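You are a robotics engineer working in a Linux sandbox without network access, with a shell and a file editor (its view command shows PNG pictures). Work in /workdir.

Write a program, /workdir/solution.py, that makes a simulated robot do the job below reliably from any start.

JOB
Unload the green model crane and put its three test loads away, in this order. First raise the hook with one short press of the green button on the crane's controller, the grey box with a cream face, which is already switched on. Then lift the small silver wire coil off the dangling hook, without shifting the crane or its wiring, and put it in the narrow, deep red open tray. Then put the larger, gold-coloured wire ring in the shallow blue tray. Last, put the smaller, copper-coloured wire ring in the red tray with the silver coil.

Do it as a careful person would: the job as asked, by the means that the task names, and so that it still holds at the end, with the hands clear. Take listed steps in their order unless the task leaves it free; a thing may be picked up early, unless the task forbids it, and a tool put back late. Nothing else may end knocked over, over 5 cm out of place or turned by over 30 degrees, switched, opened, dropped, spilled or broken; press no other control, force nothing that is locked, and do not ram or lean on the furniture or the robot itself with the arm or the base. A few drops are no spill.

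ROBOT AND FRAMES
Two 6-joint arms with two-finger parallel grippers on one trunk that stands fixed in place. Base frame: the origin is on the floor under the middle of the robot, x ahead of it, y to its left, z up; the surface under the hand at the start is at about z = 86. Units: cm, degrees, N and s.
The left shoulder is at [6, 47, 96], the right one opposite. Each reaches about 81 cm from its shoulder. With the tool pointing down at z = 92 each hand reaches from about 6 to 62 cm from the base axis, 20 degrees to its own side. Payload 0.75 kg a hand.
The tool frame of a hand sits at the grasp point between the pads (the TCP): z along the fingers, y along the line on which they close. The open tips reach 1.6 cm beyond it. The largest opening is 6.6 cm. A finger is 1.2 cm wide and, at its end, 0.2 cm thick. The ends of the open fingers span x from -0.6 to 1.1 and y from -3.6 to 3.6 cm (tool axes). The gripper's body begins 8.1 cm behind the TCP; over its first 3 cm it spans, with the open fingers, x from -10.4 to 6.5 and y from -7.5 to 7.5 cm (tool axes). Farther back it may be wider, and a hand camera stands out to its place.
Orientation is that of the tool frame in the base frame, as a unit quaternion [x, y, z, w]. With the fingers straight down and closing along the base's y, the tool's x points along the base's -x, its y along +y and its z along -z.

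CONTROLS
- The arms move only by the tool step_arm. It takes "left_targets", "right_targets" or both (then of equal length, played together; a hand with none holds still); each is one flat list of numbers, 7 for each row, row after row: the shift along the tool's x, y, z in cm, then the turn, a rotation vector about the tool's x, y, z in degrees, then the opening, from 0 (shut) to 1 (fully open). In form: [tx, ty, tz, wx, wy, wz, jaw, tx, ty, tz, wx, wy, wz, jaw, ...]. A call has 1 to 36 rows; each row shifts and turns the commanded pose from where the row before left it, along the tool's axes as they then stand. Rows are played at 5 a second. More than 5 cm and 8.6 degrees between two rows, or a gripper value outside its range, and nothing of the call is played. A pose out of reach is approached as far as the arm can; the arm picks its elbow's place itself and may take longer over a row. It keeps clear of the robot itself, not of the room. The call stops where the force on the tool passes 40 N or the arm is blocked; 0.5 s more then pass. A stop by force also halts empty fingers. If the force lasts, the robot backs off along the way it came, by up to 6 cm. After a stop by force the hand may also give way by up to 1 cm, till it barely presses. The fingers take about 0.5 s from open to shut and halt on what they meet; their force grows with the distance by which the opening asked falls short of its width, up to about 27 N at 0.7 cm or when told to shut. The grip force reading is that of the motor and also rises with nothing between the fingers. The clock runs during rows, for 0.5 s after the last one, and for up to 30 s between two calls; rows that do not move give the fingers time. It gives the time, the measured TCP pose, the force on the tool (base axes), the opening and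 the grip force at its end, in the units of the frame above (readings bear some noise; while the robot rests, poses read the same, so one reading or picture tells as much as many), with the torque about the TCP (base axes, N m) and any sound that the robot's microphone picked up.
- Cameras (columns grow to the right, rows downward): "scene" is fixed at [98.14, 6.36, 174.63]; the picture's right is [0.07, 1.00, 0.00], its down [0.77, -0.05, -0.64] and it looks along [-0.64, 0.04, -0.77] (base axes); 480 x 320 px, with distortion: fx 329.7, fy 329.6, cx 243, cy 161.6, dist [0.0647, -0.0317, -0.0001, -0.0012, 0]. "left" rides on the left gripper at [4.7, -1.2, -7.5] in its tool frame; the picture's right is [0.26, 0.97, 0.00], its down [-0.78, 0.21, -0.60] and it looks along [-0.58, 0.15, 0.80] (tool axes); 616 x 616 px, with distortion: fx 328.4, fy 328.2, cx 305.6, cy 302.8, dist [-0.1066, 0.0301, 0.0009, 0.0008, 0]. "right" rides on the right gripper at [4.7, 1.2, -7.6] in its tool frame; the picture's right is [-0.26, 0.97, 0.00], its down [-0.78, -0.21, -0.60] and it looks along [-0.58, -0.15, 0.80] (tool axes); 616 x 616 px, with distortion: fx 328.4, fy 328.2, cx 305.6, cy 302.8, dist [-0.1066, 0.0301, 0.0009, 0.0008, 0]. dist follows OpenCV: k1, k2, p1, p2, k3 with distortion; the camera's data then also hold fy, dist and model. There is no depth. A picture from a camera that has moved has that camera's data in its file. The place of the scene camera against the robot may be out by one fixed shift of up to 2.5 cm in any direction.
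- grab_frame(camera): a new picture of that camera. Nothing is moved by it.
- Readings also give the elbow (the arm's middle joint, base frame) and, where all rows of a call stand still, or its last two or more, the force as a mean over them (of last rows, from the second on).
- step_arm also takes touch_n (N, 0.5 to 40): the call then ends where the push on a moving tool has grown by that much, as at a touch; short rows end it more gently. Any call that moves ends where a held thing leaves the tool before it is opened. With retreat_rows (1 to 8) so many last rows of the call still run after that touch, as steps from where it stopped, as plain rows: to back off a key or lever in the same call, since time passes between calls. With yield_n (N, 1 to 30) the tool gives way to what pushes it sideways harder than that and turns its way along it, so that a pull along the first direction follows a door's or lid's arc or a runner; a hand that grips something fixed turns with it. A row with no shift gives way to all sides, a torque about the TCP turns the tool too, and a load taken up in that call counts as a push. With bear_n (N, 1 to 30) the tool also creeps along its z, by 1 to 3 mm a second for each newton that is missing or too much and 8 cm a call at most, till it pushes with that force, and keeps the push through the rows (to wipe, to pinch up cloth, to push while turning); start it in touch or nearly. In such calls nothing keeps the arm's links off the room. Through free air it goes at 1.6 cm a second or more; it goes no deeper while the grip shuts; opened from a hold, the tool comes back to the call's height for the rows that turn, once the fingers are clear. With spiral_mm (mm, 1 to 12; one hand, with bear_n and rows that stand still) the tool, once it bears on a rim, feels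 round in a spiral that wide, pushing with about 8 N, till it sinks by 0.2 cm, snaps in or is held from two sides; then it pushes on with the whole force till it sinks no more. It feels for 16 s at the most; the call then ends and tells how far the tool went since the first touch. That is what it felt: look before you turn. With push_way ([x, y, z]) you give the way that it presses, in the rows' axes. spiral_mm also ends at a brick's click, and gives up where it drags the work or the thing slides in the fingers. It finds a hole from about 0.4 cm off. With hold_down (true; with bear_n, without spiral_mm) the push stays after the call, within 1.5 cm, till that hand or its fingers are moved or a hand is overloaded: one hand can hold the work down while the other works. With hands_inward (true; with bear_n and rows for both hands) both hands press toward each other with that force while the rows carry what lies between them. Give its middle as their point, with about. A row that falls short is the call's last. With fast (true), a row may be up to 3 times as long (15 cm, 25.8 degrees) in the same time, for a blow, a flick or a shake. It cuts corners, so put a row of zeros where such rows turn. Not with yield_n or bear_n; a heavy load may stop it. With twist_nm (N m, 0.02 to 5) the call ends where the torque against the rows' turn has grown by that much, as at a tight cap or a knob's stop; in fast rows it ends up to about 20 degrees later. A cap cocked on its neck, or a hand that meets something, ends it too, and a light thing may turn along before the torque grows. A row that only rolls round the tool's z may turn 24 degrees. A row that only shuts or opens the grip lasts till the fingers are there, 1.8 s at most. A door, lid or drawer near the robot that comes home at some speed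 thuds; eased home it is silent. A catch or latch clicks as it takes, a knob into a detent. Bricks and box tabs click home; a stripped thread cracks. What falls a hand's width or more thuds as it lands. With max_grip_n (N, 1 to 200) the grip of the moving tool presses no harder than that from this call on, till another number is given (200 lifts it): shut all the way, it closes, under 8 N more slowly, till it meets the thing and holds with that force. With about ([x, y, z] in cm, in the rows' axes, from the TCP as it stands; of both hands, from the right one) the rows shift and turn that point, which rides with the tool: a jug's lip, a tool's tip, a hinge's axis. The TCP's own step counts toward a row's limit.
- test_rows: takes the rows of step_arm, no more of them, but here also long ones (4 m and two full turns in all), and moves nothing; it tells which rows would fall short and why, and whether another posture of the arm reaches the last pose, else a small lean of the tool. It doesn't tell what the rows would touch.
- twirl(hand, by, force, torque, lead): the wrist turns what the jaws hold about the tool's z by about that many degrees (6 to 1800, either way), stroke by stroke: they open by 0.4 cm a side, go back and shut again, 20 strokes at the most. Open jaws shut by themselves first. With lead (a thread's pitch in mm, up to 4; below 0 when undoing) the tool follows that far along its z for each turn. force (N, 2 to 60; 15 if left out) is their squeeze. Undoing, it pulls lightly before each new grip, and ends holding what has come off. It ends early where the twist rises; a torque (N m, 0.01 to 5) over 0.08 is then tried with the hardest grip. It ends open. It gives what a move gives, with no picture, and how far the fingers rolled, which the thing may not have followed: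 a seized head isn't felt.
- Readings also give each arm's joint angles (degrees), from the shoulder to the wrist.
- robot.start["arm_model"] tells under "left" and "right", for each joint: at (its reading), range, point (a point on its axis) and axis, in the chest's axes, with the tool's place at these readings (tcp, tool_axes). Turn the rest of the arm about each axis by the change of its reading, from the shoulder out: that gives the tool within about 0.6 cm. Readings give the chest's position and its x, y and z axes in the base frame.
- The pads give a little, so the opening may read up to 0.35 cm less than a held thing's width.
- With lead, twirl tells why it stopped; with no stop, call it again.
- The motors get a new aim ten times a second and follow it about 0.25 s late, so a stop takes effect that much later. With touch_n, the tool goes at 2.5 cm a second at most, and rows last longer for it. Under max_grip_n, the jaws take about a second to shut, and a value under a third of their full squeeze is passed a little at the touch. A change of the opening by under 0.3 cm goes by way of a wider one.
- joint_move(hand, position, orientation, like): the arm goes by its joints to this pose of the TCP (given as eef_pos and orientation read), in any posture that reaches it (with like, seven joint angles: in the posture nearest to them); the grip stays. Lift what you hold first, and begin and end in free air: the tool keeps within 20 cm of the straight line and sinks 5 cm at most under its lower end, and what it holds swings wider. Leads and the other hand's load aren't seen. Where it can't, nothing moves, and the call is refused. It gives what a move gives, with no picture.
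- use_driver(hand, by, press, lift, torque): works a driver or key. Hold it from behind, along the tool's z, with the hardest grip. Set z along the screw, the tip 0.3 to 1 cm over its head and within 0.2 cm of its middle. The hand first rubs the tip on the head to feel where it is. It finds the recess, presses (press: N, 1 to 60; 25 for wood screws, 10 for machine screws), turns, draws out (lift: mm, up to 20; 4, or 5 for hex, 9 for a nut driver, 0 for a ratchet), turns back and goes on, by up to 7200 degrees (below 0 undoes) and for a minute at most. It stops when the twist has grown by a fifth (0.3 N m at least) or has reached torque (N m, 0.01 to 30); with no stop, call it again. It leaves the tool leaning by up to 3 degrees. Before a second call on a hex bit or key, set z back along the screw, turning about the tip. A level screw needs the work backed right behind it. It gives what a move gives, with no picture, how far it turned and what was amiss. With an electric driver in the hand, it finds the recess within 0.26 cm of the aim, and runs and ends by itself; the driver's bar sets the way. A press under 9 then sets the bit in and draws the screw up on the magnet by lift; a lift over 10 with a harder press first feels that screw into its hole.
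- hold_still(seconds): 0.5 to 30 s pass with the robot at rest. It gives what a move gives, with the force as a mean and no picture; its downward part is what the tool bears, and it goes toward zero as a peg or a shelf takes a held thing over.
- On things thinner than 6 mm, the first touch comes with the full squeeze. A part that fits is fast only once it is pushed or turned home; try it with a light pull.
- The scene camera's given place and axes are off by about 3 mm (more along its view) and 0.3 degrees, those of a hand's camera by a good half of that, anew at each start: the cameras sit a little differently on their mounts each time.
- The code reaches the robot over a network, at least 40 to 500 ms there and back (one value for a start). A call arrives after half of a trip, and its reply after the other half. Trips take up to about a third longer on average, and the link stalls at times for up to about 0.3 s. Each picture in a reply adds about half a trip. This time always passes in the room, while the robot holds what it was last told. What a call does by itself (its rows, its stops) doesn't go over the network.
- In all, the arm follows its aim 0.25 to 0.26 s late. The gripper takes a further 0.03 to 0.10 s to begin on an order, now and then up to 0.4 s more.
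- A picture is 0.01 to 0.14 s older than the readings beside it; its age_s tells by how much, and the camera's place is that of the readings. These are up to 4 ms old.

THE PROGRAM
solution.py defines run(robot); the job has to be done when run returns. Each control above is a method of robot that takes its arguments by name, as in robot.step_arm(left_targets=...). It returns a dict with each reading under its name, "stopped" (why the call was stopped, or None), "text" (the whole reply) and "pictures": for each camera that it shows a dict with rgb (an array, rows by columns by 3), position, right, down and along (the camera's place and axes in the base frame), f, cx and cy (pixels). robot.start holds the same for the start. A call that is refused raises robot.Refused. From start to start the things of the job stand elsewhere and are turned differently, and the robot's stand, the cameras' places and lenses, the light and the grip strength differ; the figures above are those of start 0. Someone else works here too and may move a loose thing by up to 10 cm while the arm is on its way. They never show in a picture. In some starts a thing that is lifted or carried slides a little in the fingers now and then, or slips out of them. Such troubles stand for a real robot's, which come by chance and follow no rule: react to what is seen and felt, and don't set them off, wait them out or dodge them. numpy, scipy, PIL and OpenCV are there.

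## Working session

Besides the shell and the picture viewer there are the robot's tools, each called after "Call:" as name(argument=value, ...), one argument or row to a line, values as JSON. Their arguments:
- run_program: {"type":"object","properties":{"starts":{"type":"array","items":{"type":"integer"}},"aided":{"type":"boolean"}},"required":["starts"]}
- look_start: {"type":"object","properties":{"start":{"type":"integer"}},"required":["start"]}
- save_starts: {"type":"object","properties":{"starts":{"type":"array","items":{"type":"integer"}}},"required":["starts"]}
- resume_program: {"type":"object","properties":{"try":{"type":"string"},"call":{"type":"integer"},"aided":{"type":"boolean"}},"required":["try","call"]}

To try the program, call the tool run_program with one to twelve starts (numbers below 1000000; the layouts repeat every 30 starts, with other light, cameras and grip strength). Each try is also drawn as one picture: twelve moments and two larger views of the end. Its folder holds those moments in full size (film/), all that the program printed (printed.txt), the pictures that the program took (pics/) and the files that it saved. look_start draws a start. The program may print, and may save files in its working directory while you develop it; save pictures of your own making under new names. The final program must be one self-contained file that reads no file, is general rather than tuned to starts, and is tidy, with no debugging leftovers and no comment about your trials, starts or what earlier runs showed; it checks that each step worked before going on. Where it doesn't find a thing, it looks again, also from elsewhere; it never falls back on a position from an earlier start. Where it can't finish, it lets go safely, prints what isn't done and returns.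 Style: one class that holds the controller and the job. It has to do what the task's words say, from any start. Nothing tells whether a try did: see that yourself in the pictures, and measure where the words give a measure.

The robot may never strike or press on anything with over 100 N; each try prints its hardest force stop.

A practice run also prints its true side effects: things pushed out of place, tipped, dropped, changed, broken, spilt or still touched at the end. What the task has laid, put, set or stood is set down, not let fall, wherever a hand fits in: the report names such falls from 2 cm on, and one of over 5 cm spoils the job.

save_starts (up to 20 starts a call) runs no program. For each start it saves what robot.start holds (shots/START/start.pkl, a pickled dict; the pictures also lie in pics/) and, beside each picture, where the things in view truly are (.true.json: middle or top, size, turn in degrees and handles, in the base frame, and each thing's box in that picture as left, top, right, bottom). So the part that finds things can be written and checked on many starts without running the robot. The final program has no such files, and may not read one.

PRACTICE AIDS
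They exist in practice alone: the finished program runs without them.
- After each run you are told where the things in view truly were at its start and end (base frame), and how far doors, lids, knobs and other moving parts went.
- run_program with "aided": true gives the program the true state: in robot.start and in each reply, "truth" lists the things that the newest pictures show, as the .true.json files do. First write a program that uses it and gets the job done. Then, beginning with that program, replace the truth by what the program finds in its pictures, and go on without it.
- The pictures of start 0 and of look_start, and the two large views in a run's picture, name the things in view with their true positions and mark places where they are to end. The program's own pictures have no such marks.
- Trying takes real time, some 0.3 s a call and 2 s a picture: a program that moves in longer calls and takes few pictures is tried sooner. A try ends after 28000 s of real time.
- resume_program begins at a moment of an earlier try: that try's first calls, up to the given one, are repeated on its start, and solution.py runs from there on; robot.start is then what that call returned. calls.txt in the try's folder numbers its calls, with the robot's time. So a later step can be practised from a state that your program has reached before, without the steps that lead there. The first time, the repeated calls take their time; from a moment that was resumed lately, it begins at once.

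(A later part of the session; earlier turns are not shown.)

```bash
cd /workdir; wc -l src/*.py dev/*.py; cat src/p0_head.py src/p1_arm.py
```

```text
  114 src/p0_head.py
  193 src/p1_arm.py
  288 src/p2_map.py
  213 src/p3_find.py
  169 src/p4_plan.py
  381 src/p5_job.py
    7 dev/build.py
   15 dev/cam.py
    5 dev/ed.py
   16 dev/ex1.py
   16 dev/ex2.py
   16 dev/ex3.py
   27 dev/ex4.py
   23 dev/ex5.py
   43 dev/ex6.py
   68 dev/ex7.py
   13 dev/ex8.py
   56 dev/exlib.py
   31 dev/kin.py
   39 dev/off.py
   17 dev/rec.py
   67 dev/sfm.py
 1817 total
"""Raise the model crane's hook, unhook its coil and put the three wire loads into their trays.

The arms' readings are degrees off, so every picture of a hand camera goes into a bundle
adjustment that maps the bench and learns each arm's error. All things are found in these
pictures, in the frame of that map. Lengths are in cm and angles in degrees; a pose is a pair
(position, rotation matrix) of the tool.
"""
from functools import partial
from itertools import combinations, product
from types import SimpleNamespace

import cv2
import numpy as np
from scipy.ndimage import center_of_mass, find_objects, label, map_coordinates
from scipy.optimize import least_squares
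from scipy.sparse import coo_matrix
from scipy.sparse.csgraph import connected_components
from scipy.spatial import ConvexHull, cKDTree
from scipy.spatial.transform import Rotation

BENCH = 86.0                    # the map is laid so that the bench top has this height
UP = np.array([0.0, 0.0, 1.0])
JOINTS = [0, 1, 3, 4, 5, 6]     # the readings that belong to real joints
FULL_OPENING = 6.6
TIP_Z, TIP_FAR, TIP_NEAR = 1.6, -0.17, 0.82     # the fingers' end edge in the tool frame

# The hand behind the fingers, as boxes in the tool frame: x from, x to, half width, z from, z to.
HAND = np.array([(-3, 3, 7.6, -12, -8.1), (-3.5, 3.5, 3.5, -24, -12),
                 (-10.6, -3, 3.5, -16, -9.5), (2, 6.6, 2.6, -9.5, -6.2)])

# Shapes of the things of the job: trays as (length, width, height), loads by their radius.
TRAYS = {"red": (5.0, 3.4, 2.0), "blue": (6.0, 5.0, 0.8)}
TRAY_WALL, TRAY_FLOOR, TRAY_CORNER = 0.28, 0.4, 0.25
LOADS = {"silver": 1.0, "gold": 1.3, "copper": 1.1}
LOAD_THICKNESS, EYE_RADIUS = 0.3, 0.26
BUTTON_RADIUS, BUTTON_HEIGHT, BLOCK_RADIUS = 0.72, 0.6, 0.36
COIL_BELOW_BLOCK = 2.4          # from the middle of the green hook block to that of the coil
HOOK_SHANK = np.array([(-0.12, -0.62), (-0.17, -0.66), (-0.21, -0.71)])    # (to the opening, up)
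GRIP_FORCE = 10

# Where the hands look over the bench from: x, y, z, heading and pitch.
STATIONS = {
    "right": [(30, -24, 104, 0, 88), (24, -20, 103, 35, 90), (28, -9, 104, 50, 85),
              (32, -6, 104, 5, 70), (35, -17, 102, 25, 80), (37, -27, 103, 45, 65)],
    "left": [(30, 38, 107, -10, 85), (28, 24, 104, -50, 85), (37, 20, 104, -15, 72),
             (37, 34, 101, -35, 55), (43, 28, 102, -55, 72)]}


def rot(vector):
    """Rotation matrix of a rotation vector."""
    return Rotation.from_rotvec(vector, degrees=True).as_matrix()


def rotvec(matrix):
    """Rotation vector of a rotation matrix."""
    return Rotation.from_matrix(matrix).as_rotvec(degrees=True)


def skew(v):
    """Cross product matrices of vectors."""
    return np.cross(np.eye(3), np.asarray(v)[..., None, :])


def level(heading):
    """Horizontal unit vectors for headings."""
    angle = np.radians(heading)
    return np.stack([np.cos(angle), np.sin(angle), 0 * angle], -1)


def heading_of(vector):
    return np.degrees(np.arctan2(vector[1], vector[0]))


def wrap(angle):
    return (angle + 180) % 360 - 180


def aim(heading, pitch):
    """Tool orientation with level jaws, pointing along a heading and pitch degrees down."""
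    z = level(heading) * np.cos(np.radians(pitch)) - UP * np.sin(np.radians(pitch))
    y = level(heading + 90)
    return np.stack([np.cross(y, z), y, z], 1)


def box_distance(beyond):
    """Signed distance from a box, given by how far points lie beyond it along each axis."""
    return np.linalg.norm(np.maximum(beyond, 0), axis=-1) + np.minimum(beyond.max(-1), 0)


def blend(a, b, share):
    """The pose that lies a share of the way from pose a to pose b."""
    return a[0] + share * (b[0] - a[0]), rot(share * rotvec(b[1] @ a[1].T)) @ a[1]


def apart(a, b):
    """Distance and angle between two poses."""
    return np.linalg.norm(b[0] - a[0]), np.linalg.norm(rotvec(b[1] @ a[1].T))


class CraneJob:
    """The controller of both arms, the perception and the steps of the job."""

    def __init__(self, robot):
        self.robot = robot
        self.now = robot.start
        self.left, self.right = self.load_arm("left"), self.load_arm("right")
        self.views = []
        self.matches = {}
        self.cloud = np.zeros((0, 3))
        self.things = {}
        self.held = None
        self.hook_heading = None
        self.coil_hangs = True

    # ---------------------------------------------------------------- kinematics

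    def load_arm(self, name):
        """Collect the model, the camera and the control state of one arm."""
        start = self.robot.start
        model, picture = start["arm_model"][name], start["pictures"][name]
        chest = np.array(start["chest position"])
        axes = np.array(model["axis"])[JOINTS]
        arm = SimpleNamespace(
            name=name, zero=np.array(model["at"])[JOINTS], limits=np.array(model["range"])[JOINTS],
            points=np.array(model["point"])[JOINTS] + chest,
            axes=axes / np.linalg.norm(axes, axis=1)[:, None],
            home=(np.array(model["tcp"]) + chest, rot(rotvec(np.transpose(model["tool_axes"])))),
            lens=np.array([[picture["f"], 0, picture["cx"]],
                           [0, picture["fy"], picture["cy"]], [0, 0, 1]]),
            dist=np.array(picture["dist"], float), opening=FULL_OPENING, learnt=None, masks={})
        position, turn = self.reading(arm)
        camera = rot(rotvec(np.stack([picture[k] for k in ("right", "down", "along")], 1)))
        arm.mount = (turn.T @ (picture["position"] - position), turn.T @ camera)
        rows, columns = picture["rgb"].shape[:2]
        pixels = np.dstack(np.meshgrid(np.arange(columns), np.arange(rows)))
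        arm.pixel_rays = self.undistort(arm, pixels).reshape(rows, columns, 3)
        self.forget_command(arm)
        return arm

    def reading(self, arm):
        """The pose that the motors report."""
        return (np.array(self.now[arm.name + "_eef_pos"], float),
                Rotation.from_quat(self.now[arm.name + "_orientation"]).as_matrix())

    def joints(self, arm):
        coarse = np.array(self.now[arm.name + "_joint angles"])[JOINTS]
        fine = self.inverse(arm, self.reading(arm), coarse)
        return fine if fine is not None and np.abs(fine - coarse).max() < 1 else coarse

    def width(self, arm):
        return self.now[arm.name + "_gripper_width"]

    @staticmethod
    def forward(arm, q):
        """Tool pose, Jacobian, and each joint's place and link rotation at joint angles q."""
        turn, shift, places, links = np.eye(3), np.zeros(3), [], []
        for point, joint in zip(arm.points, rot(arm.axes * (q - arm.zero)[:, None])):
            places.append(turn @ point + shift)
            shift = shift + turn @ (point - joint @ point)
            turn = turn @ joint
            links.append(turn)
        places, links = np.array(places), np.array(links)
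        position = turn @ arm.home[0] + shift
        axes = np.einsum("nij,nj->ni", links, arm.axes)
        jacobian = np.vstack([np.radians(np.cross(axes, position - places)).T, axes.T])
        return (position, turn @ arm.home[1]), jacobian, places, links

    def inverse(self, arm, pose, q):
        """Joint angles near q at which the motors report the pose, or None."""
        for _ in range(30):
            (position, turn), jacobian = self.forward(arm, q)[:2]
            miss = np.r_[pose[0] - position, rotvec(pose[1] @ turn.T)]
            if np.abs(miss).max() < 2e-3:
                return q
            step = np.linalg.solve(jacobian.T @ jacobian + 1e-5 * np.eye(6), jacobian.T @ miss)
            q = np.clip(q + step * min(1, 25 / np.abs(step).max()), *arm.limits.T)
        return None

    def bearing(self, arm, position):
        """Heading from the arm's shoulder to a place."""
        return heading_of(position - arm.points[1])

    def reaches(self, arm, pose):
        """Whether the pose can be held with a bent elbow and the wrist off its dead point."""
        wrist = pose[0] - np.linalg.norm(arm.home[0] - arm.points[4]) * pose[1][:, 2]
        forearm = np.linalg.norm(arm.points[4] - arm.points[2])
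        upper = np.linalg.norm(arm.points[2] - arm.points[1])
        if np.linalg.norm(wrist - arm.points[1]) > upper + forearm - 1.7:
            return False
        q = arm.zero.copy()
        q[0] += arm.axes[0, 2] * wrap(self.bearing(arm, wrist) - self.bearing(arm, arm.home[0]))
        q[5] = 0
        q = self.inverse(arm, pose, q)
        return q is not None and q[4] > 12 and abs(q[3]) < 100 and abs(q[5]) < 140

    # ---------------------------------------------------------------- error of the readings

    def error_basis(self, arm, q):
        """Pose errors (shift, turn) of one standard deviation from each fault of the arm."""
        (position, _), jacobian, places, links = self.forward(arm, q)
        shift = np.vstack([np.eye(3), np.zeros((3, 3))])
        turns = [np.vstack([np.radians(skew(place - position)), np.eye(3)]) for place in places]
        bends = [0.2 * turn @ link for turn, link in zip(turns[1:], links)]
        return np.hstack([2.0 * jacobian, 0.8 * shift, turns[0], 0.3 * shift @ links[-1]] + bends)

    @staticmethod
    def error_covariance(basis_a, q_a, basis_b, q_b):
        """Covariance of pose errors: the faults above and a small part that varies smoothly."""
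        nearness = np.exp(-0.5 * ((q_a[:, None] - q_b[None]) ** 2).sum(2) / 11.0 ** 2)
        return basis_a @ basis_b.T + np.kron(nearness, np.diag(np.repeat([0.05, 0.09], 3) ** 2))

    def error_at(self, arm, q):
        if arm.learnt is None:
            return np.zeros(6)
        basis, known_q, weights = arm.learnt
        return self.error_covariance(self.error_basis(arm, q), q[None], basis, known_q) @ weights

    def pose(self, arm):
        """Where the tool truly is."""
        position, turn = self.reading(arm)
        error = self.error_at(arm, self.joints(arm))
        return position + error[:3], rot(error[3:]) @ turn

    def joints_for(self, arm, pose, q):
        """Joint angles near q that truly bring the tool to the pose."""
        for _ in range(2):
            error = self.error_at(arm, q)
            q = self.inverse(arm, (pose[0] - error[:3], rot(-error[3:]) @ pose[1]), q)
            if q is None:
                raise RuntimeError(f"the {arm.name} arm cannot reach {pose[0].round(1)}")
        return q

    # ---------------------------------------------------------------- motion

    def forget_command(self, arm):
        """Take the reading as a first guess of the commanded pose, at the start and after a stop."""
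        arm.command, arm.way, arm.doubt = self.reading(arm), np.zeros(6), 0.7 ** 2

    def lag(self, arm, q, way):
        """How far friction and weight hold each joint off its command (way: -1, 0 or 1)."""
        (position, turn), _, places, _ = self.forward(arm, q)
        lever = np.linalg.norm((position - 10 * turn[:, 2] - places[1])[:2])
        falling = np.array([0.08, 0.05 * lever - 0.75, 0.45, 0.1, 0.25, 0.18])
        rising = np.array([-0.08, -0.52, -0.28, -0.1, 0.0, -0.18])
        return (falling * (1 - way) + rising * (1 + way)) / 2

    def play(self, arm, commands, **options):
        """Send commanded poses, one a row; a call that ends early raises InterruptedError."""
        rows = []
        for command in commands:
            start = arm.command
            length, angle = apart(start, command)
            count = int(max(length / 4.9, angle / 8.4)) + 1
            for k in range(count):
                (p, turn), arm.command = arm.command, blend(start, command, (k + 1) / count)
                rows.append(np.r_[turn.T @ (arm.command[0] - p), rotvec(turn.T @ arm.command[1]),
                                  arm.opening / FULL_OPENING])
        for k in range(0, len(rows), 36):
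            targets = {arm.name + "_targets": np.ravel(rows[k:k + 36]).tolist()}
            self.now = self.robot.step_arm(**targets, **options)
            if self.now["stopped"] or "out of reach" in self.now["text"]:
                self.forget_command(arm)
                raise InterruptedError(self.now["stopped"] or "a pose was out of reach")

    def glide(self, arm, *goals, speed=2.2, free=True):
        """Move through true poses in straight lines, at most speed cm a row.

        Each joint is commanded ahead by its lag. A move in free air ends with the command
        in the middle of the friction's dead band, where the arm does not creep; where the arm
        then rests tells more exactly what the command is.
        """
        q, start, commands = self.joints(arm), self.pose(arm), []
        for goal in goals:
            length, angle = apart(start, goal)
            count = int(1.3 * max(length / speed, angle / 6.5)) + 1
            shares = np.arange(1, count + 1) / count
            for share in (shares + (1 - np.cos(np.pi * shares)) / 2) / 2:
                before, q = q, self.joints_for(arm, blend(start, goal, share), q)
                arm.way = np.where(np.abs(q - before) > 0.04, np.sign(q - before), arm.way)
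                commands.append(self.forward(arm, q - self.lag(arm, q, arm.way))[0])
            start = goal
        commands.append(commands[-1])
        if free:
            arm.way = np.zeros(6)
            rest = q - self.lag(arm, q, arm.way)
            commands += [commands[-1], self.forward(arm, rest)[0]]
        arm.doubt += 0.05 ** 2 + (0.006 * apart(arm.command, commands[-1])[0]) ** 2
        self.play(arm, commands)
        if free:
            gain = arm.doubt / (arm.doubt + 0.18 ** 2)
            arm.command = self.forward(arm, rest + gain * np.clip(self.joints(arm) - q, -2, 2))[0]
            arm.doubt *= 1 - gain

    def settle(self, arm, goal, tolerance=0.12, speed=0.6):
        """Move to a pose and correct until the tool is within the tolerance of it."""
        for attempt in range(7):
            distance, angle = apart(self.pose(arm), goal)
            if distance < tolerance * (1 + attempt / 6) and angle < 1.5:
                return
            self.glide(arm, goal, speed=speed)
        if apart(self.pose(arm), goal)[0] > 4 * tolerance:
            raise InterruptedError(f"the {arm.name} hand did not arrive")

    def set_opening(self, arm, opening, rows=2, **options):
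        arm.opening = float(np.clip(opening, 0, FULL_OPENING))
        self.play(arm, [arm.command] * rows, **options)
```

```bash
cd /workdir; cat src/p2_map.py
```

```text
    # ---------------------------------------------------------------- cameras

    @staticmethod
    def undistort(arm, pixels):
        """Rays (x, y, 1) in the camera's frame."""
        flat = cv2.undistortPointsIter(np.asarray(pixels, float).reshape(-1, 1, 2), arm.lens,
                                       arm.dist, None, None, (cv2.TERM_CRITERIA_COUNT, 12, 0))
        return np.c_[flat[:, 0], np.ones(len(flat))]

    @staticmethod
    def project(arm, camera, points):
        """Pixels of points for a camera pose; points behind it fall far outside the picture."""
        local = (np.asarray(points) - camera[0]) @ camera[1]
        x, y = np.moveaxis(local[..., :2] / np.maximum(local[..., 2:], 1e-2), -1, 0)
        k1, k2, p1, p2, k3 = arm.dist
        r2 = np.minimum(x * x + y * y, 4)
        gain = 1 + r2 * (k1 + r2 * (k2 + r2 * k3))
        bent = np.stack([x * gain + 2 * p1 * x * y + p2 * (r2 + 2 * x * x),
                         y * gain + 2 * p2 * x * y + p1 * (r2 + 2 * y * y)], -1)
        pixels = bent * np.diag(arm.lens)[:2] + arm.lens[:2, 2]
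        return np.where(local[..., 2:] > 0.5, pixels, -1e3)

    def pixels(self, view, points):
        return self.project(view.arm, view.camera, points)

    def rays(self, view, pixels):
        """Unit rays in the base frame."""
        rays = self.undistort(view.arm, pixels) @ view.camera[1].T
        return rays / np.linalg.norm(rays, axis=1)[:, None]

    @staticmethod
    def sample(image, pixels):
        """Interpolated values of an image; zero outside of it."""
        return map_coordinates(image, [pixels[..., 1], pixels[..., 0]], output=float, order=1)

    def seen(self, view, points):
        """Which points are in the picture and not behind a hand."""
        return self.sample(view.free, self.pixels(view, points)) > 0.99

    @staticmethod
    def finger_corners(rise, width):
        """Corners of both fingers' cross sections at distances from the tips: (..., 2, 4, 3)."""
        rise = np.asarray(rise, float)[..., None, None]
        far, near = TIP_FAR - 0.33 * rise, TIP_NEAR + 0.23 * rise
        x = np.where([True, True, False, False], far, near)
        y = width / 2 + np.array([0, 1, 0, 1]) * (0.21 + 0.41 * np.minimum(rise, 5.5))
        return np.stack(np.broadcast_arrays(x, y * np.array([[1], [-1]]), TIP_Z - rise), -1)

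    def free_mask(self, arm):
        """The part of a hand camera's picture that neither hand hides."""
        width, rays = round(self.width(arm), 1), arm.pixel_rays
        if width not in arm.masks:
            hidden = np.zeros(rays.shape[:2], bool)
            wedges = self.finger_corners([0, 5.5, 7.5], width)
            for k, side in enumerate((1, -1)):
                root = [(x, side * (width / 2 + y), z) for y in (0.4, 2.8) for x, z in
                        ((1.6, -2.6), (2.9, -4.0), (2.9, -5.0), (1.5, -8.0), (-2.4, -4.4), (-2, -9))]
                for part in (wedges[:, k].reshape(-1, 3), np.array(root)):
                    local = (part - arm.mount[0]) @ arm.mount[1]
                    sides = ConvexHull(local[:, :2] / local[:, 2:]).equations
                    hidden |= (rays @ sides.T < 0).all(2)
            arm.masks[width] = cv2.dilate(hidden.astype(np.uint8), np.ones((7, 7))) == 0
        return arm.masks[width]

    def other_arm_mask(self, view):
        """The part of a picture in which the other arm cannot show."""
        other = self.left if view.arm is self.right else self.right
        position, turn = self.pose(other)
        rays = view.arm.pixel_rays / np.linalg.norm(view.arm.pixel_rays, axis=2)[..., None]
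        free = np.ones(rays.shape[:2], bool)
        for back, radius in ((0, 2 + other.opening / 2), (4, 4 + other.opening / 2), (12, 11), (24, 8)):
            middle = (position - back * turn[:, 2] - view.camera[0]) @ view.camera[1]
            free &= rays @ middle < np.sqrt(max(middle @ middle - radius ** 2, 0))
        return free

    def place_view(self, view):
        """Set a view's true tool and camera poses from its reading and its error."""
        position = view.reading[0] + view.error[:3]
        turn = rot(view.error[3:]) @ view.reading[1]
        view.tool = (position, turn)
        view.camera = (position + turn @ view.arm.mount[0], turn @ view.arm.mount[1])

    def look(self, arm):
        """Take a picture, add it to the map and return it as a view with its true pose."""
        rgb = self.robot.grab_frame(camera=arm.name)["pictures"][arm.name]["rgb"]
        q = self.joints(arm)
        view = SimpleNamespace(arm=arm, q=q, reading=self.reading(arm), width=self.width(arm),
                               basis=self.error_basis(arm, q), error=self.error_at(arm, q))
        self.place_view(view)
        view.free = self.free_mask(arm).astype(np.uint8)
        if self.held and arm is self.right:
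            outline = cv2.convexHull(self.project(arm, arm.mount, self.load_points()).astype(np.int32))
            cv2.polylines(cv2.fillConvexPoly(view.free, outline, 0), [outline], True, 0, 20)
        plain = rgb[view.free > 0]
        white = np.median(plain[plain.min(1) >= np.percentile(plain.min(1), 75)], axis=0)
        view.colour = rgb.astype(np.float32) / white.astype(np.float32)
        still = cv2.erode(view.free, np.ones((11, 11))) & self.other_arm_mask(view)
        sift = cv2.SIFT_create(900, contrastThreshold=0.012, enable_precise_upscale=True)
        spots, looks = sift.detectAndCompute(cv2.cvtColor(rgb, cv2.COLOR_RGB2GRAY), still)
        view.spots = self.undistort(arm, [s.pt for s in spots]) if spots else np.zeros((0, 3))
        view.looks = np.sqrt(looks / looks.sum(1)[:, None]) if spots else np.zeros((0, 128))
        self.add_view(view)
        return view

    # ---------------------------------------------------------------- map

    def add_view(self, view):
        """Match a new view with the most alike ones and adjust the map."""
        def unlikeness(other):
            distance, angle = apart(other.camera, view.camera)
            return distance + angle / 3
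        view.number = self.views[-1].number + 1 if self.views else 0
        self.views = [other for other in self.views if unlikeness(other) > 1.5]
        if len(self.views) > 36:
            self.views.remove(min(self.views[12:-6], key=lambda other: len(other.spots)))
        for other in sorted(self.views, key=unlikeness)[:9]:
            if min(len(view.spots), len(other.spots)) < 10:
                continue
            gaps = 2 - 2 * view.looks @ other.looks.T
            best, two = gaps.argmin(1), np.partition(gaps, 1, axis=1)
            mine = np.arange(len(best))
            good = (gaps.argmin(0)[best] == mine) & (two[:, 0] < 0.64 * two[:, 1])
            self.matches[view.number, other.number] = (mine[good], best[good])
        self.views.append(view)
        young = sum(other.arm is view.arm for other in self.views) < 6
        stages = [(80, (50, 36, 25, 17, 12)), (20, (8, 5, 3, 2)), (5, (3, 2)), (1.5, (1, 1))]
        for gate, scales in stages if young else stages[2:]:
            self.adjust(gate, scales)

    def tracks(self, gate):
        """Chain the matches that agree with the poses within gate pixels into bench points.

        Returns for each observation its view, its point and its ray, and the points.
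        """
        index = {view.number: k for k, view in enumerate(self.views)}
        first = np.r_[0, np.cumsum([len(view.spots) for view in self.views])]
        owner = np.repeat(np.arange(len(self.views)), np.diff(first))
        places = np.array([view.camera[0] for view in self.views])
        rays = np.vstack([view.spots @ view.camera[1].T for view in self.views])
        rays /= np.linalg.norm(rays, axis=1)[:, None]
        links = [np.c_[first[index[a]] + i, first[index[b]] + j]
                 for (a, b), (i, j) in self.matches.items() if a in index and b in index]
        a, b = np.vstack(links + [np.zeros((0, 2), int)]).T
        normal = np.cross(places[owner[a]] - places[owner[b]], rays[a] + rays[b])
        miss = np.abs((normal * (rays[a] - rays[b])).sum(1)) / np.linalg.norm(normal, axis=1)
        keep = miss * self.right.lens[0, 0] < gate
        graph = coo_matrix((np.ones(keep.sum()), (a[keep], b[keep])), (len(rays),) * 2)
        count, point = connected_components(graph, directed=False)
        across = np.eye(3) - rays[:, :, None] * rays[:, None, :]
        matrix, side = np.zeros((count, 3, 3)), np.zeros((count, 3))
        np.add.at(matrix, point, across)
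        np.add.at(side, point, np.einsum("nij,nj->ni", across, places[owner]))
        points = np.linalg.solve(matrix + 1e-9 * np.eye(3), side[..., None])[..., 0]
        sound = np.linalg.eigvalsh(matrix)[:, 0] > 5e-4
        depth = ((points[point] - places[owner]) * rays).sum(1)
        sound[point[(depth < 5) | (depth > 300)]] = False
        use = sound[point]
        spots = np.vstack([view.spots for view in self.views])
        return owner[use], (np.cumsum(sound) - 1)[point[use]], spots[use, :2], points[sound]

    @staticmethod
    def on_bench(points, sure):
        """Which of the sure points lie in the plane of the bench top."""
        near = np.flatnonzero(sure & (np.abs(points[:, 2] - BENCH) < 3))
        chosen = np.zeros(len(points), bool)
        if len(near) < 12:
            return chosen
        ground = np.c_[points[near, :2] - points[near, :2].mean(0), np.ones(len(near))]
        trios = np.random.default_rng(0).integers(len(near), size=(1500, 3))
        planes = (np.linalg.pinv(ground[trios]) @ points[near, 2][trios][..., None])[..., 0]
        planes = np.vstack([[0, 0, BENCH], planes[np.hypot(planes[:, 0], planes[:, 1]) < 0.06]])
        heights = points[near, 2] - planes @ ground.T
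        support = np.exp(-(heights / 0.1) ** 2).sum(1) - 0.5 * (heights < -0.25).sum(1)
        chosen[near[np.abs(heights[support.argmax()]) < 0.14]] = True
        return chosen

    def error_prior(self):
        """Inverse covariance of all views' errors; the two arms are independent."""
        basis, q = np.vstack([v.basis for v in self.views]), np.array([v.q for v in self.views])
        right = np.repeat([view.arm is self.right for view in self.views], 6)
        covariance = self.error_covariance(basis, q, basis, q) * (right[:, None] == right)
        noise = np.tile(np.repeat([0.02, 0.05], 3), len(q)) ** 2
        return np.linalg.inv(covariance + np.diag(noise)), basis, q, right

    def adjust(self, gate, scales):
        """Bundle adjustment of the views' errors and the points, with a shrinking outlier scale."""
        owner, point, spots, points = self.tracks(gate)
        if len(points) < 10:
            return
        prior, basis, q, right = self.error_prior()
        focal, views, count = self.right.lens[0, 0], self.views, len(points)
        for scale in scales:
            places, turns = (np.array([view.camera[k] for view in views])[owner] for k in (0, 1))
            tools = np.array([view.tool[0] for view in views])[owner]
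            local = np.einsum("nji,nj->ni", turns, points[point] - places)
            depth = np.maximum(local[:, 2:], 1)
            miss = focal * (local[:, :2] / depth - spots)
            weight = (1 + (miss ** 2).sum(1) / scale ** 2) ** -2 / max(0.5, scale / 3) ** 2
            lens = np.concatenate([np.tile(np.eye(2), (len(miss), 1, 1)),
                                   -(local[:, :2] / depth)[..., None]], 2)
            by_point = (focal / depth)[..., None] * lens @ turns.transpose(0, 2, 1)
            by_view = np.concatenate([-by_point, np.radians(by_point @ skew(points[point] - tools))], 2)
            both = np.concatenate([by_point, by_view, miss[..., None]], 2)
            normal = weight[:, None, None] * both.transpose(0, 2, 1) @ both
            point_sums, view_sums = np.zeros((count, 3, 10)), np.zeros((len(views), 6, 10))
            mixed = np.zeros((count, len(views), 6, 3))
            np.add.at(point_sums, point, normal[:, :3])
            np.add.at(view_sums, owner, normal[:, 3:9])
            np.add.at(mixed, (point, owner), normal[:, 3:9, :3])
            stiffness, pull = point_sums[:, :, :3] + 1e-3 * np.eye(3), point_sums[:, :, 9]
            spread = np.linalg.inv(stiffness)
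            witnesses = np.bincount(point, (miss ** 2).sum(1) < scale ** 2, count)
            if scale <= 3:
                flat = self.on_bench(points, (spread[:, 2, 2] < 0.15 ** 2) & (witnesses >= 2))
                stiffness[flat, 2, 2] += 0.06 ** -2
                pull[flat, 2] += 0.06 ** -2 * (points[flat, 2] - BENCH)
            inverse = np.linalg.inv(stiffness)
            mixed = mixed.reshape(count, -1, 3)
            reduced = mixed @ inverse
            system = prior - np.tensordot(reduced, mixed, ([0, 2], [0, 2]))
            for k, sums in enumerate(view_sums):
                system[6 * k:6 * k + 6, 6 * k:6 * k + 6] += sums[:, 3:9]
            errors = np.concatenate([view.error for view in views])
            slope = prior @ errors + view_sums[:, :, 9].ravel() - np.einsum("nij,nj->i", reduced, pull)
            step = -np.linalg.solve(system, slope)
            points = points - np.einsum("nij,nj->ni", inverse, pull + np.einsum("nij,i->nj", mixed, step))
            for view, error in zip(views, (errors + step).reshape(-1, 6)):
                view.error = error
                self.place_view(view)
        weights = prior @ (errors + step)
        for arm, mine in ((self.right, right), (self.left, ~right)):
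            if mine.any():
                arm.learnt = (basis[mine], q[mine[::6]], weights[mine])
        firm = (witnesses >= 3) & (np.trace(spread, axis1=1, axis2=2) < 0.4 ** 2)
        self.cloud = points[firm & (points[:, 2] > BENCH + 0.5)]

    def find_edges(self, arm, camera, ink, points, inward, reach):
        """Look across an outline for the step of ink that rises to its inside.

        Returns the edge's pixels, the inward normals in the picture and the steps' heights.
        """
        pixels = self.project(arm, camera, points)
        normals = self.project(arm, camera, points + 0.01 * inward) - pixels
        normals /= np.linalg.norm(normals, axis=1)[:, None] + 1e-12
        offsets = np.arange(-reach - 1.5, reach + 1.6, 0.25)
        profile = self.sample(ink, pixels[:, None] + offsets[:, None] * normals[:, None])
        steps = profile[:, 12:] - profile[:, :-12]
        best = steps.max(1)
        peak = np.maximum(steps - 0.75 * best[:, None], 0) + 1e-12
        peak *= np.abs(np.arange(steps.shape[1]) - steps.argmax(1)[:, None]) <= 8
        shift = peak @ offsets[6:-6] / peak.sum(1)
        return pixels + shift[:, None] * normals, normals, best

    def calibrate_mount(self, arm):
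        """Find the camera's place on the hand from the outline of the open fingertips."""
        points, inward = [], []
        for side in (1, -1):
            far, near = (np.array([x, FULL_OPENING / 2, TIP_Z]) for x in (TIP_FAR, TIP_NEAR))
            outer, inside = near + [0, 0.21, 0], near + [-0.5, 0.5, -1.2]
            for a, b in ((far, far + [-0.99, 0.28, -3]), (far, near), (outer, outer + [0.45, 0.82, -2])):
                a, b, middle = (np.array([1, side, 1]) * p for p in (a, b, inside))
                normal = np.cross(a - arm.mount[0], b - arm.mount[0])
                points += list(np.linspace(a, b, 12)[2:-2])
                inward += [normal * np.sign(normal @ (middle - a))] * 8
        points, inward = np.array(points), np.array(inward)
        inward /= np.linalg.norm(inward, axis=1)[:, None]
        inks = [1 - view.colour.mean(2) for view in self.views
                if view.arm is arm and view.width > FULL_OPENING - 0.1]
        ink = np.min(inks, axis=0)
        place, turn = arm.mount
        for reach in (18, 8, 3):
            edges, normals, steps = self.find_edges(arm, (place, turn), ink, points, inward, reach)
            use = steps > 0.15

            def misfit(trial):
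                miss = ((self.project(arm, (trial, turn), points) - edges) * normals).sum(1)
                return np.r_[miss[use], (trial - arm.mount[0]) / 0.3]
            place = least_squares(misfit, place, loss="cauchy", f_scale=reach / 6).x
        for view in self.views:
            if view.arm is arm:
                view.error[:3] -= view.tool[1] @ (place - arm.mount[0])
        arm.mount, arm.masks = (place, turn), {}
        for view in self.views:
            self.place_view(view)
            if view.arm is arm and view.width > FULL_OPENING - 0.1:
                view.free = self.free_mask(arm).astype(np.uint8)
        self.adjust(1.5, (1, 1))
```

```bash
cd /workdir; cat src/p3_find.py
```

```text
    # ---------------------------------------------------------------- finding things

    @staticmethod
    def tint(view, name):
        """How strongly each pixel of a view shows a colour."""
        r, g, b = np.moveaxis(cv2.GaussianBlur(view.colour, (0, 0), 0.7), 2, 0)
        if name == "red":
            return (r - g - 2 * np.abs(g - b)) / (r + 0.05)
        if name == "blue":
            return np.minimum(b - r, 4 * (b - g)) / (b + 0.05)
        if name == "green":
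            return np.min([g - r, g - (r + b) / 2, g - b + 0.08], axis=0)
        if name == "warm":
            return (np.minimum(r, g) - b) / (r + 0.1)
        if name == "grey":
            return (np.minimum(r, g) - 0.55 * np.maximum(r, b)) / (r + 0.1)
        return 1 - np.minimum(r, b)

    @staticmethod
    def tray_gap(name, place, points):
        """Signed distance, seen from above, of points from a tray at place (x, y, heading)."""
        axes = level(np.array([place[2], place[2] + 90]))[:, :2]
        beyond = np.abs((points[..., :2] - place[:2]) @ axes.T) - np.array(TRAYS[name][:2]) / 2
        return box_distance(beyond + TRAY_CORNER) - TRAY_CORNER

    def at_heights(self, view, pixels, heights):
        """Where the rays of pixels meet level planes: (heights, pixels, 3)."""
        rays = self.rays(view, pixels)
        depth = (np.reshape(heights, (-1, 1)) - view.camera[0][2]) / np.minimum(rays[:, 2], -1e-3)
        return view.camera[0] + depth[..., None] * rays

    def spot_tray(self, name, view, guess=None):
        """The place (x, y, heading) at which the tray fits a blob's outline best, or None.

        With a guess to confirm, much of the outline may be hidden.
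        """
        length, _, height = TRAYS[name]
        tint, inner = self.tint(view, name), cv2.erode(view.free, np.ones((5, 5)), borderValue=0)
        best, best_agreement = None, 0.75
        for threshold in (0.16, 0.28):
            mask = ((tint > threshold) & (view.free > 0)).astype(np.uint8)
            mask = cv2.morphologyEx(mask, cv2.MORPH_OPEN, np.ones((3, 3)))
            for contour in cv2.findContours(mask, cv2.RETR_EXTERNAL, cv2.CHAIN_APPROX_NONE)[0]:
                pixels, hull = contour[::len(contour) // 120 + 1, 0], cv2.convexHull(contour)
                shown = np.array([inner[row, column] and cv2.pointPolygonTest(hull, (column, row), True) < 2.5
                                  for column, row in pixels.tolist()], bool)
                if len(pixels) < 50 or shown.mean() < (0.7 if guess is None else 0.3):
                    continue
                points = self.at_heights(view, pixels, BENCH + np.linspace(0, height, 9))
                middle, sides, angle = cv2.minAreaRect(points[4, :, :2].astype(np.float32))
                distance = np.linalg.norm(np.r_[middle, BENCH] - view.camera[0])
                if distance > 48 or not 0.75 * length < max(sides) < length + 3 * height + 1.5:
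                    continue
                starts = [[*middle, angle + turn] for turn in range(0, 180, 45)]
                for start in starts if guess is None else [guess]:
                    def misfit(x):
                        gaps = self.tray_gap(name, x[:3], points[:, shown]).min(0) - x[3]
                        return np.r_[gaps, (x - [*start, -0.08]) * [0.1, 0.1, 0.002, 1]]
                    fit = least_squares(misfit, [*start, -0.08], x_scale=[1, 1, 20, 1], loss="cauchy",
                                        f_scale=0.1, max_nfev=25)
                    agreement = np.exp(-(fit.fun[:-4] / (0.07 + distance / 300)) ** 2).mean()
                    near = guess is None or np.linalg.norm(fit.x[:2] - guess[:2]) < 1
                    if agreement > best_agreement and -0.25 < fit.x[3] < 0.12 and near:
                        best, best_agreement = fit.x[:3], agreement
        return best

    def spot_ring(self, name, view, around=None, reach=22.0, ink="dark", floor=0.0):
        """The place (x, y, heading of the eye) of a load that lies flat, or None.

        The search covers a square round a point, on the bench or on a floor above it.
        """
        radius, height = LOADS[name] - 0.17, BENCH + floor + LOAD_THICKNESS / 2
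        if around is None:
            around = self.at_heights(view, [view.arm.lens[:2, 2] + [0, -40]], height)[0, 0]
        image = np.clip(self.tint(view, ink), 0, 0.6)
        steps = np.arange(-reach, reach, 0.08)
        grid = np.dstack([*np.meshgrid(around[0] + steps, around[1] + steps),
                          np.full((len(steps),) * 2, height)])
        plan = cv2.remap(image * view.free, self.pixels(view, grid).astype(np.float32), None,
                         cv2.INTER_LINEAR)
        off_wire = np.hypot(*np.mgrid[-24:25, -24:25]) * 0.08 - radius
        on, off = np.exp(-(off_wire / 0.12) ** 2), np.exp(-((np.abs(off_wire) - 0.5) / 0.12) ** 2)
        response = cv2.filter2D(plan, -1, on / on.sum() - off / off.sum())
        peaks = (response == cv2.dilate(response, np.ones((15, 15)))) & (response > 0.03)
        circle, fits = level(np.arange(0, 360, 5)), []
        for middle in grid[peaks][np.argsort(-response[peaks])[:25]]:
            sizes = radius + np.array([-0.5, 0, 0.5, -0.2, -0.1, 0.1, 0.2])
            points = middle + sizes[:, None, None] * circle
            shown = self.seen(view, points).all(0)
            if shown.mean() < 0.8 or np.linalg.norm(middle - view.camera[0]) > 36:
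                continue
            pixels = self.pixels(view, points[:, shown])
            values = self.sample(image, pixels)
            contrast = np.percentile(values[1] - np.maximum(values[0], values[2]), 40)
            weights = np.maximum(values[1:].mean(1) - values[[0, 2]].mean(), 0)[[0, 2, 3, 4, 5]]
            size_miss = weights @ (sizes[[1, 3, 4, 5, 6]] - radius) / (weights.sum() + 1e-6)
            r, g, b = (self.sample(view.colour[..., k], pixels[1]).mean() for k in range(3))
            colour = "silver" if r - b < 0.08 else "gold" if g - b > 0.52 * (r - b) else "copper"
            if contrast > 0.07 and abs(size_miss) < 0.06 and (colour == name or floor):
                eyes = middle + (radius + 0.4) * circle[:, None] + 0.22 * circle[::6]
                wire = self.sample(self.tint(view, "dark" if name == "silver" else "warm"),
                                   self.pixels(view, eyes))
                eye = 5 * np.percentile(wire, 35, axis=1).argmax()
                fits.append((contrast * shown.mean(), np.array([*middle[:2], eye])))
        return max(fits, key=lambda fit: fit[0], default=(0, None))[1]

    def wire_in_tray(self, name, tray, view):
        """The area that shows a load's colour through a tray's opening, and its middle."""
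        place, steps = self.things[tray], np.arange(-4, 4, 0.05)
        grid = np.dstack([*np.meshgrid(place[0] + steps, place[1] + steps),
                          np.full((len(steps),) * 2, BENCH + TRAYS[tray][2])]).reshape(-1, 3)
        grid = grid[(self.tray_gap(tray, place, grid) < -TRAY_WALL) & self.seen(view, grid)]
        image = self.tint(view, "grey" if name == "silver" else "warm")
        wire = grid[self.sample(image, self.pixels(view, grid)) > 0.09]
        return len(wire) * 0.05 ** 2, wire.mean(0) if len(wire) else None

    def green_blobs(self, view):
        """The compact green blobs of a view, each as its ray and its angular radius."""
        green, blobs = self.tint(view, "green") * view.free, []
        labels = label(green > 0.03)[0]
        for k, box in enumerate(find_objects(labels)):
            patch = green[box] * (labels[box] == k + 1)
            core = np.maximum(patch - 0.5 * patch.max(), 0)
            size = np.sqrt((core > 0).sum() / np.pi)
            pixel = (np.array(center_of_mass(core)) + [box[0].start, box[1].start])[::-1]
            rim = pixel + 1.3 * size * level(np.arange(0, 360, 45))[:, :2]
            if (patch.max() > 0.06 and size > 1.5 and max(patch.shape) < 6 * size
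                    and self.sample(view.free, rim).min() > 0.99):
                blobs.append((self.rays(view, pixel)[0], size / view.arm.lens[0, 0]))
        return blobs

    def green_knobs(self, views, radius):
        """Places of green things of a size that several views agree on, best first."""
        blobs = [(view, *blob) for view in views for blob in self.green_blobs(view)]
        if len(blobs) < 2:
            return []
        owners = np.array([blob[0].number for blob in blobs])
        origins = np.array([blob[0].camera[0] for blob in blobs])
        rays, angles = (np.array([blob[k] for blob in blobs]) for k in (1, 2))
        across = np.eye(3) - rays[:, :, None] * rays[:, None, :]
        found = []
        for pair in combinations(range(len(blobs)), 2):
            use = np.array(pair)
            if owners[pair[0]] == owners[pair[1]] or rays[pair[0]] @ rays[pair[1]] > 0.99:
                continue
            weights = np.ones(len(blobs))
            for _ in range(2):
                matrix = np.einsum("n,nij->ij", weights[use], across[use])
                place = np.linalg.solve(matrix + 1e-9 * np.eye(3), np.einsum(
                    "n,nij,nj->i", weights[use], across[use], origins[use]))
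                distance = np.maximum(((place - origins) * rays).sum(1), 1e-3)
                miss = np.linalg.norm(np.einsum("nij,nj->ni", across, place - origins), axis=1)
                use = np.flatnonzero((miss < 0.08 + 0.006 * distance)
                                     & (np.abs(angles * distance / radius - 1) < 0.35))
                weights = (20 / distance) ** 2
            if len(set(owners[use])) >= min(3, len(views)) and set(pair) <= set(use):
                found.append((weights[use].sum(), place))
        return [place for _, place in sorted(found, key=lambda item: -item[0])]

    def colour_around(self, views, place, radius):
        """The median colour on a level circle."""
        points = place + radius * level(np.arange(0, 360, 20))
        colours = [view.colour[tuple(self.pixels(view, points[self.seen(view, points)]).T[::-1].astype(int))]
                   for view in views]
        return np.median(np.vstack(colours), axis=0)

    def spot_button(self, views):
        """The middle of the top of the green button that stands on a cream face, or None."""
        for place in self.green_knobs(views, BUTTON_RADIUS):
            r, g, b = self.colour_around(views, place - UP * BUTTON_HEIGHT / 2, 1.4)
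            if place[2] > BENCH + 2 and g > 0.5 and r > max(g - 0.04, b + 0.02):
                return place + UP * BUTTON_HEIGHT / 2
        return None

    def spot_block(self, views):
        """The middle of the green hook block, which hangs in free air, or None."""
        for place in self.green_knobs(views, BLOCK_RADIUS):
            if place[2] > BENCH + 4 and np.linalg.norm(place - views[-1].camera[0]) < 70:
                return place
        return None

    def track_block(self, view, rest):
        """Where one view sees the hook block, on the upright plane through its resting place."""
        origin, places = view.camera[0], []
        toward = level(heading_of(rest - origin))
        for ray, angle in self.green_blobs(view):
            distance = (rest - origin) @ toward / max(ray @ toward, 1e-3)
            offset = origin + distance * ray - rest
            if (abs(angle * distance / BLOCK_RADIUS - 1) < 0.4 and np.linalg.norm(offset[:2]) < 2.5
                    and -1.5 < offset[2] < 4.5):
                places.append((np.linalg.norm(offset * [1, 1, 0.3]), rest + offset))
        return min(places, key=lambda item: item[0], default=(0, None))[1]

    def coil_heading(self, views, block):
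        """The heading toward which the hook opens; the hanging coil's plane is square to it."""
        inks = [np.minimum(self.tint(view, "dark"), 0.75) for view in views]

        def ink(points):
            """The darkness that nearly all views agree on, which clutter behind can't fake."""
            values = [np.where(self.seen(view, points), self.sample(image, self.pixels(view, points)), 1)
                      for view, image in zip(views, inks)]
            return np.sort(values, axis=0)[:2].mean(0)
        headings = np.arange(0, 180, 3)
        across, up = (level(np.arange(0, 360, 10)) * (LOADS["silver"] - 0.15)).T[:2, :, None]
        ring = block + across * level(headings + 90)[:, None] + (up - COIL_BELOW_BLOCK) * UP
        fit = np.minimum(ink(ring), 0.4).mean(1)
        weights = np.maximum(fit - 0.85 * fit.max() - 0.15 * fit.min(), 0)
        heading = heading_of(weights @ level(2 * headings)) / 2
        shank = [ink(block + HOOK_SHANK[:, :1] * level(heading + turn) + HOOK_SHANK[:, 1:] * UP).mean()
                 for turn in (0, 180)]
        self.debug = (fit, shank)
        return wrap(heading + 180 * np.argmax(shank))
```

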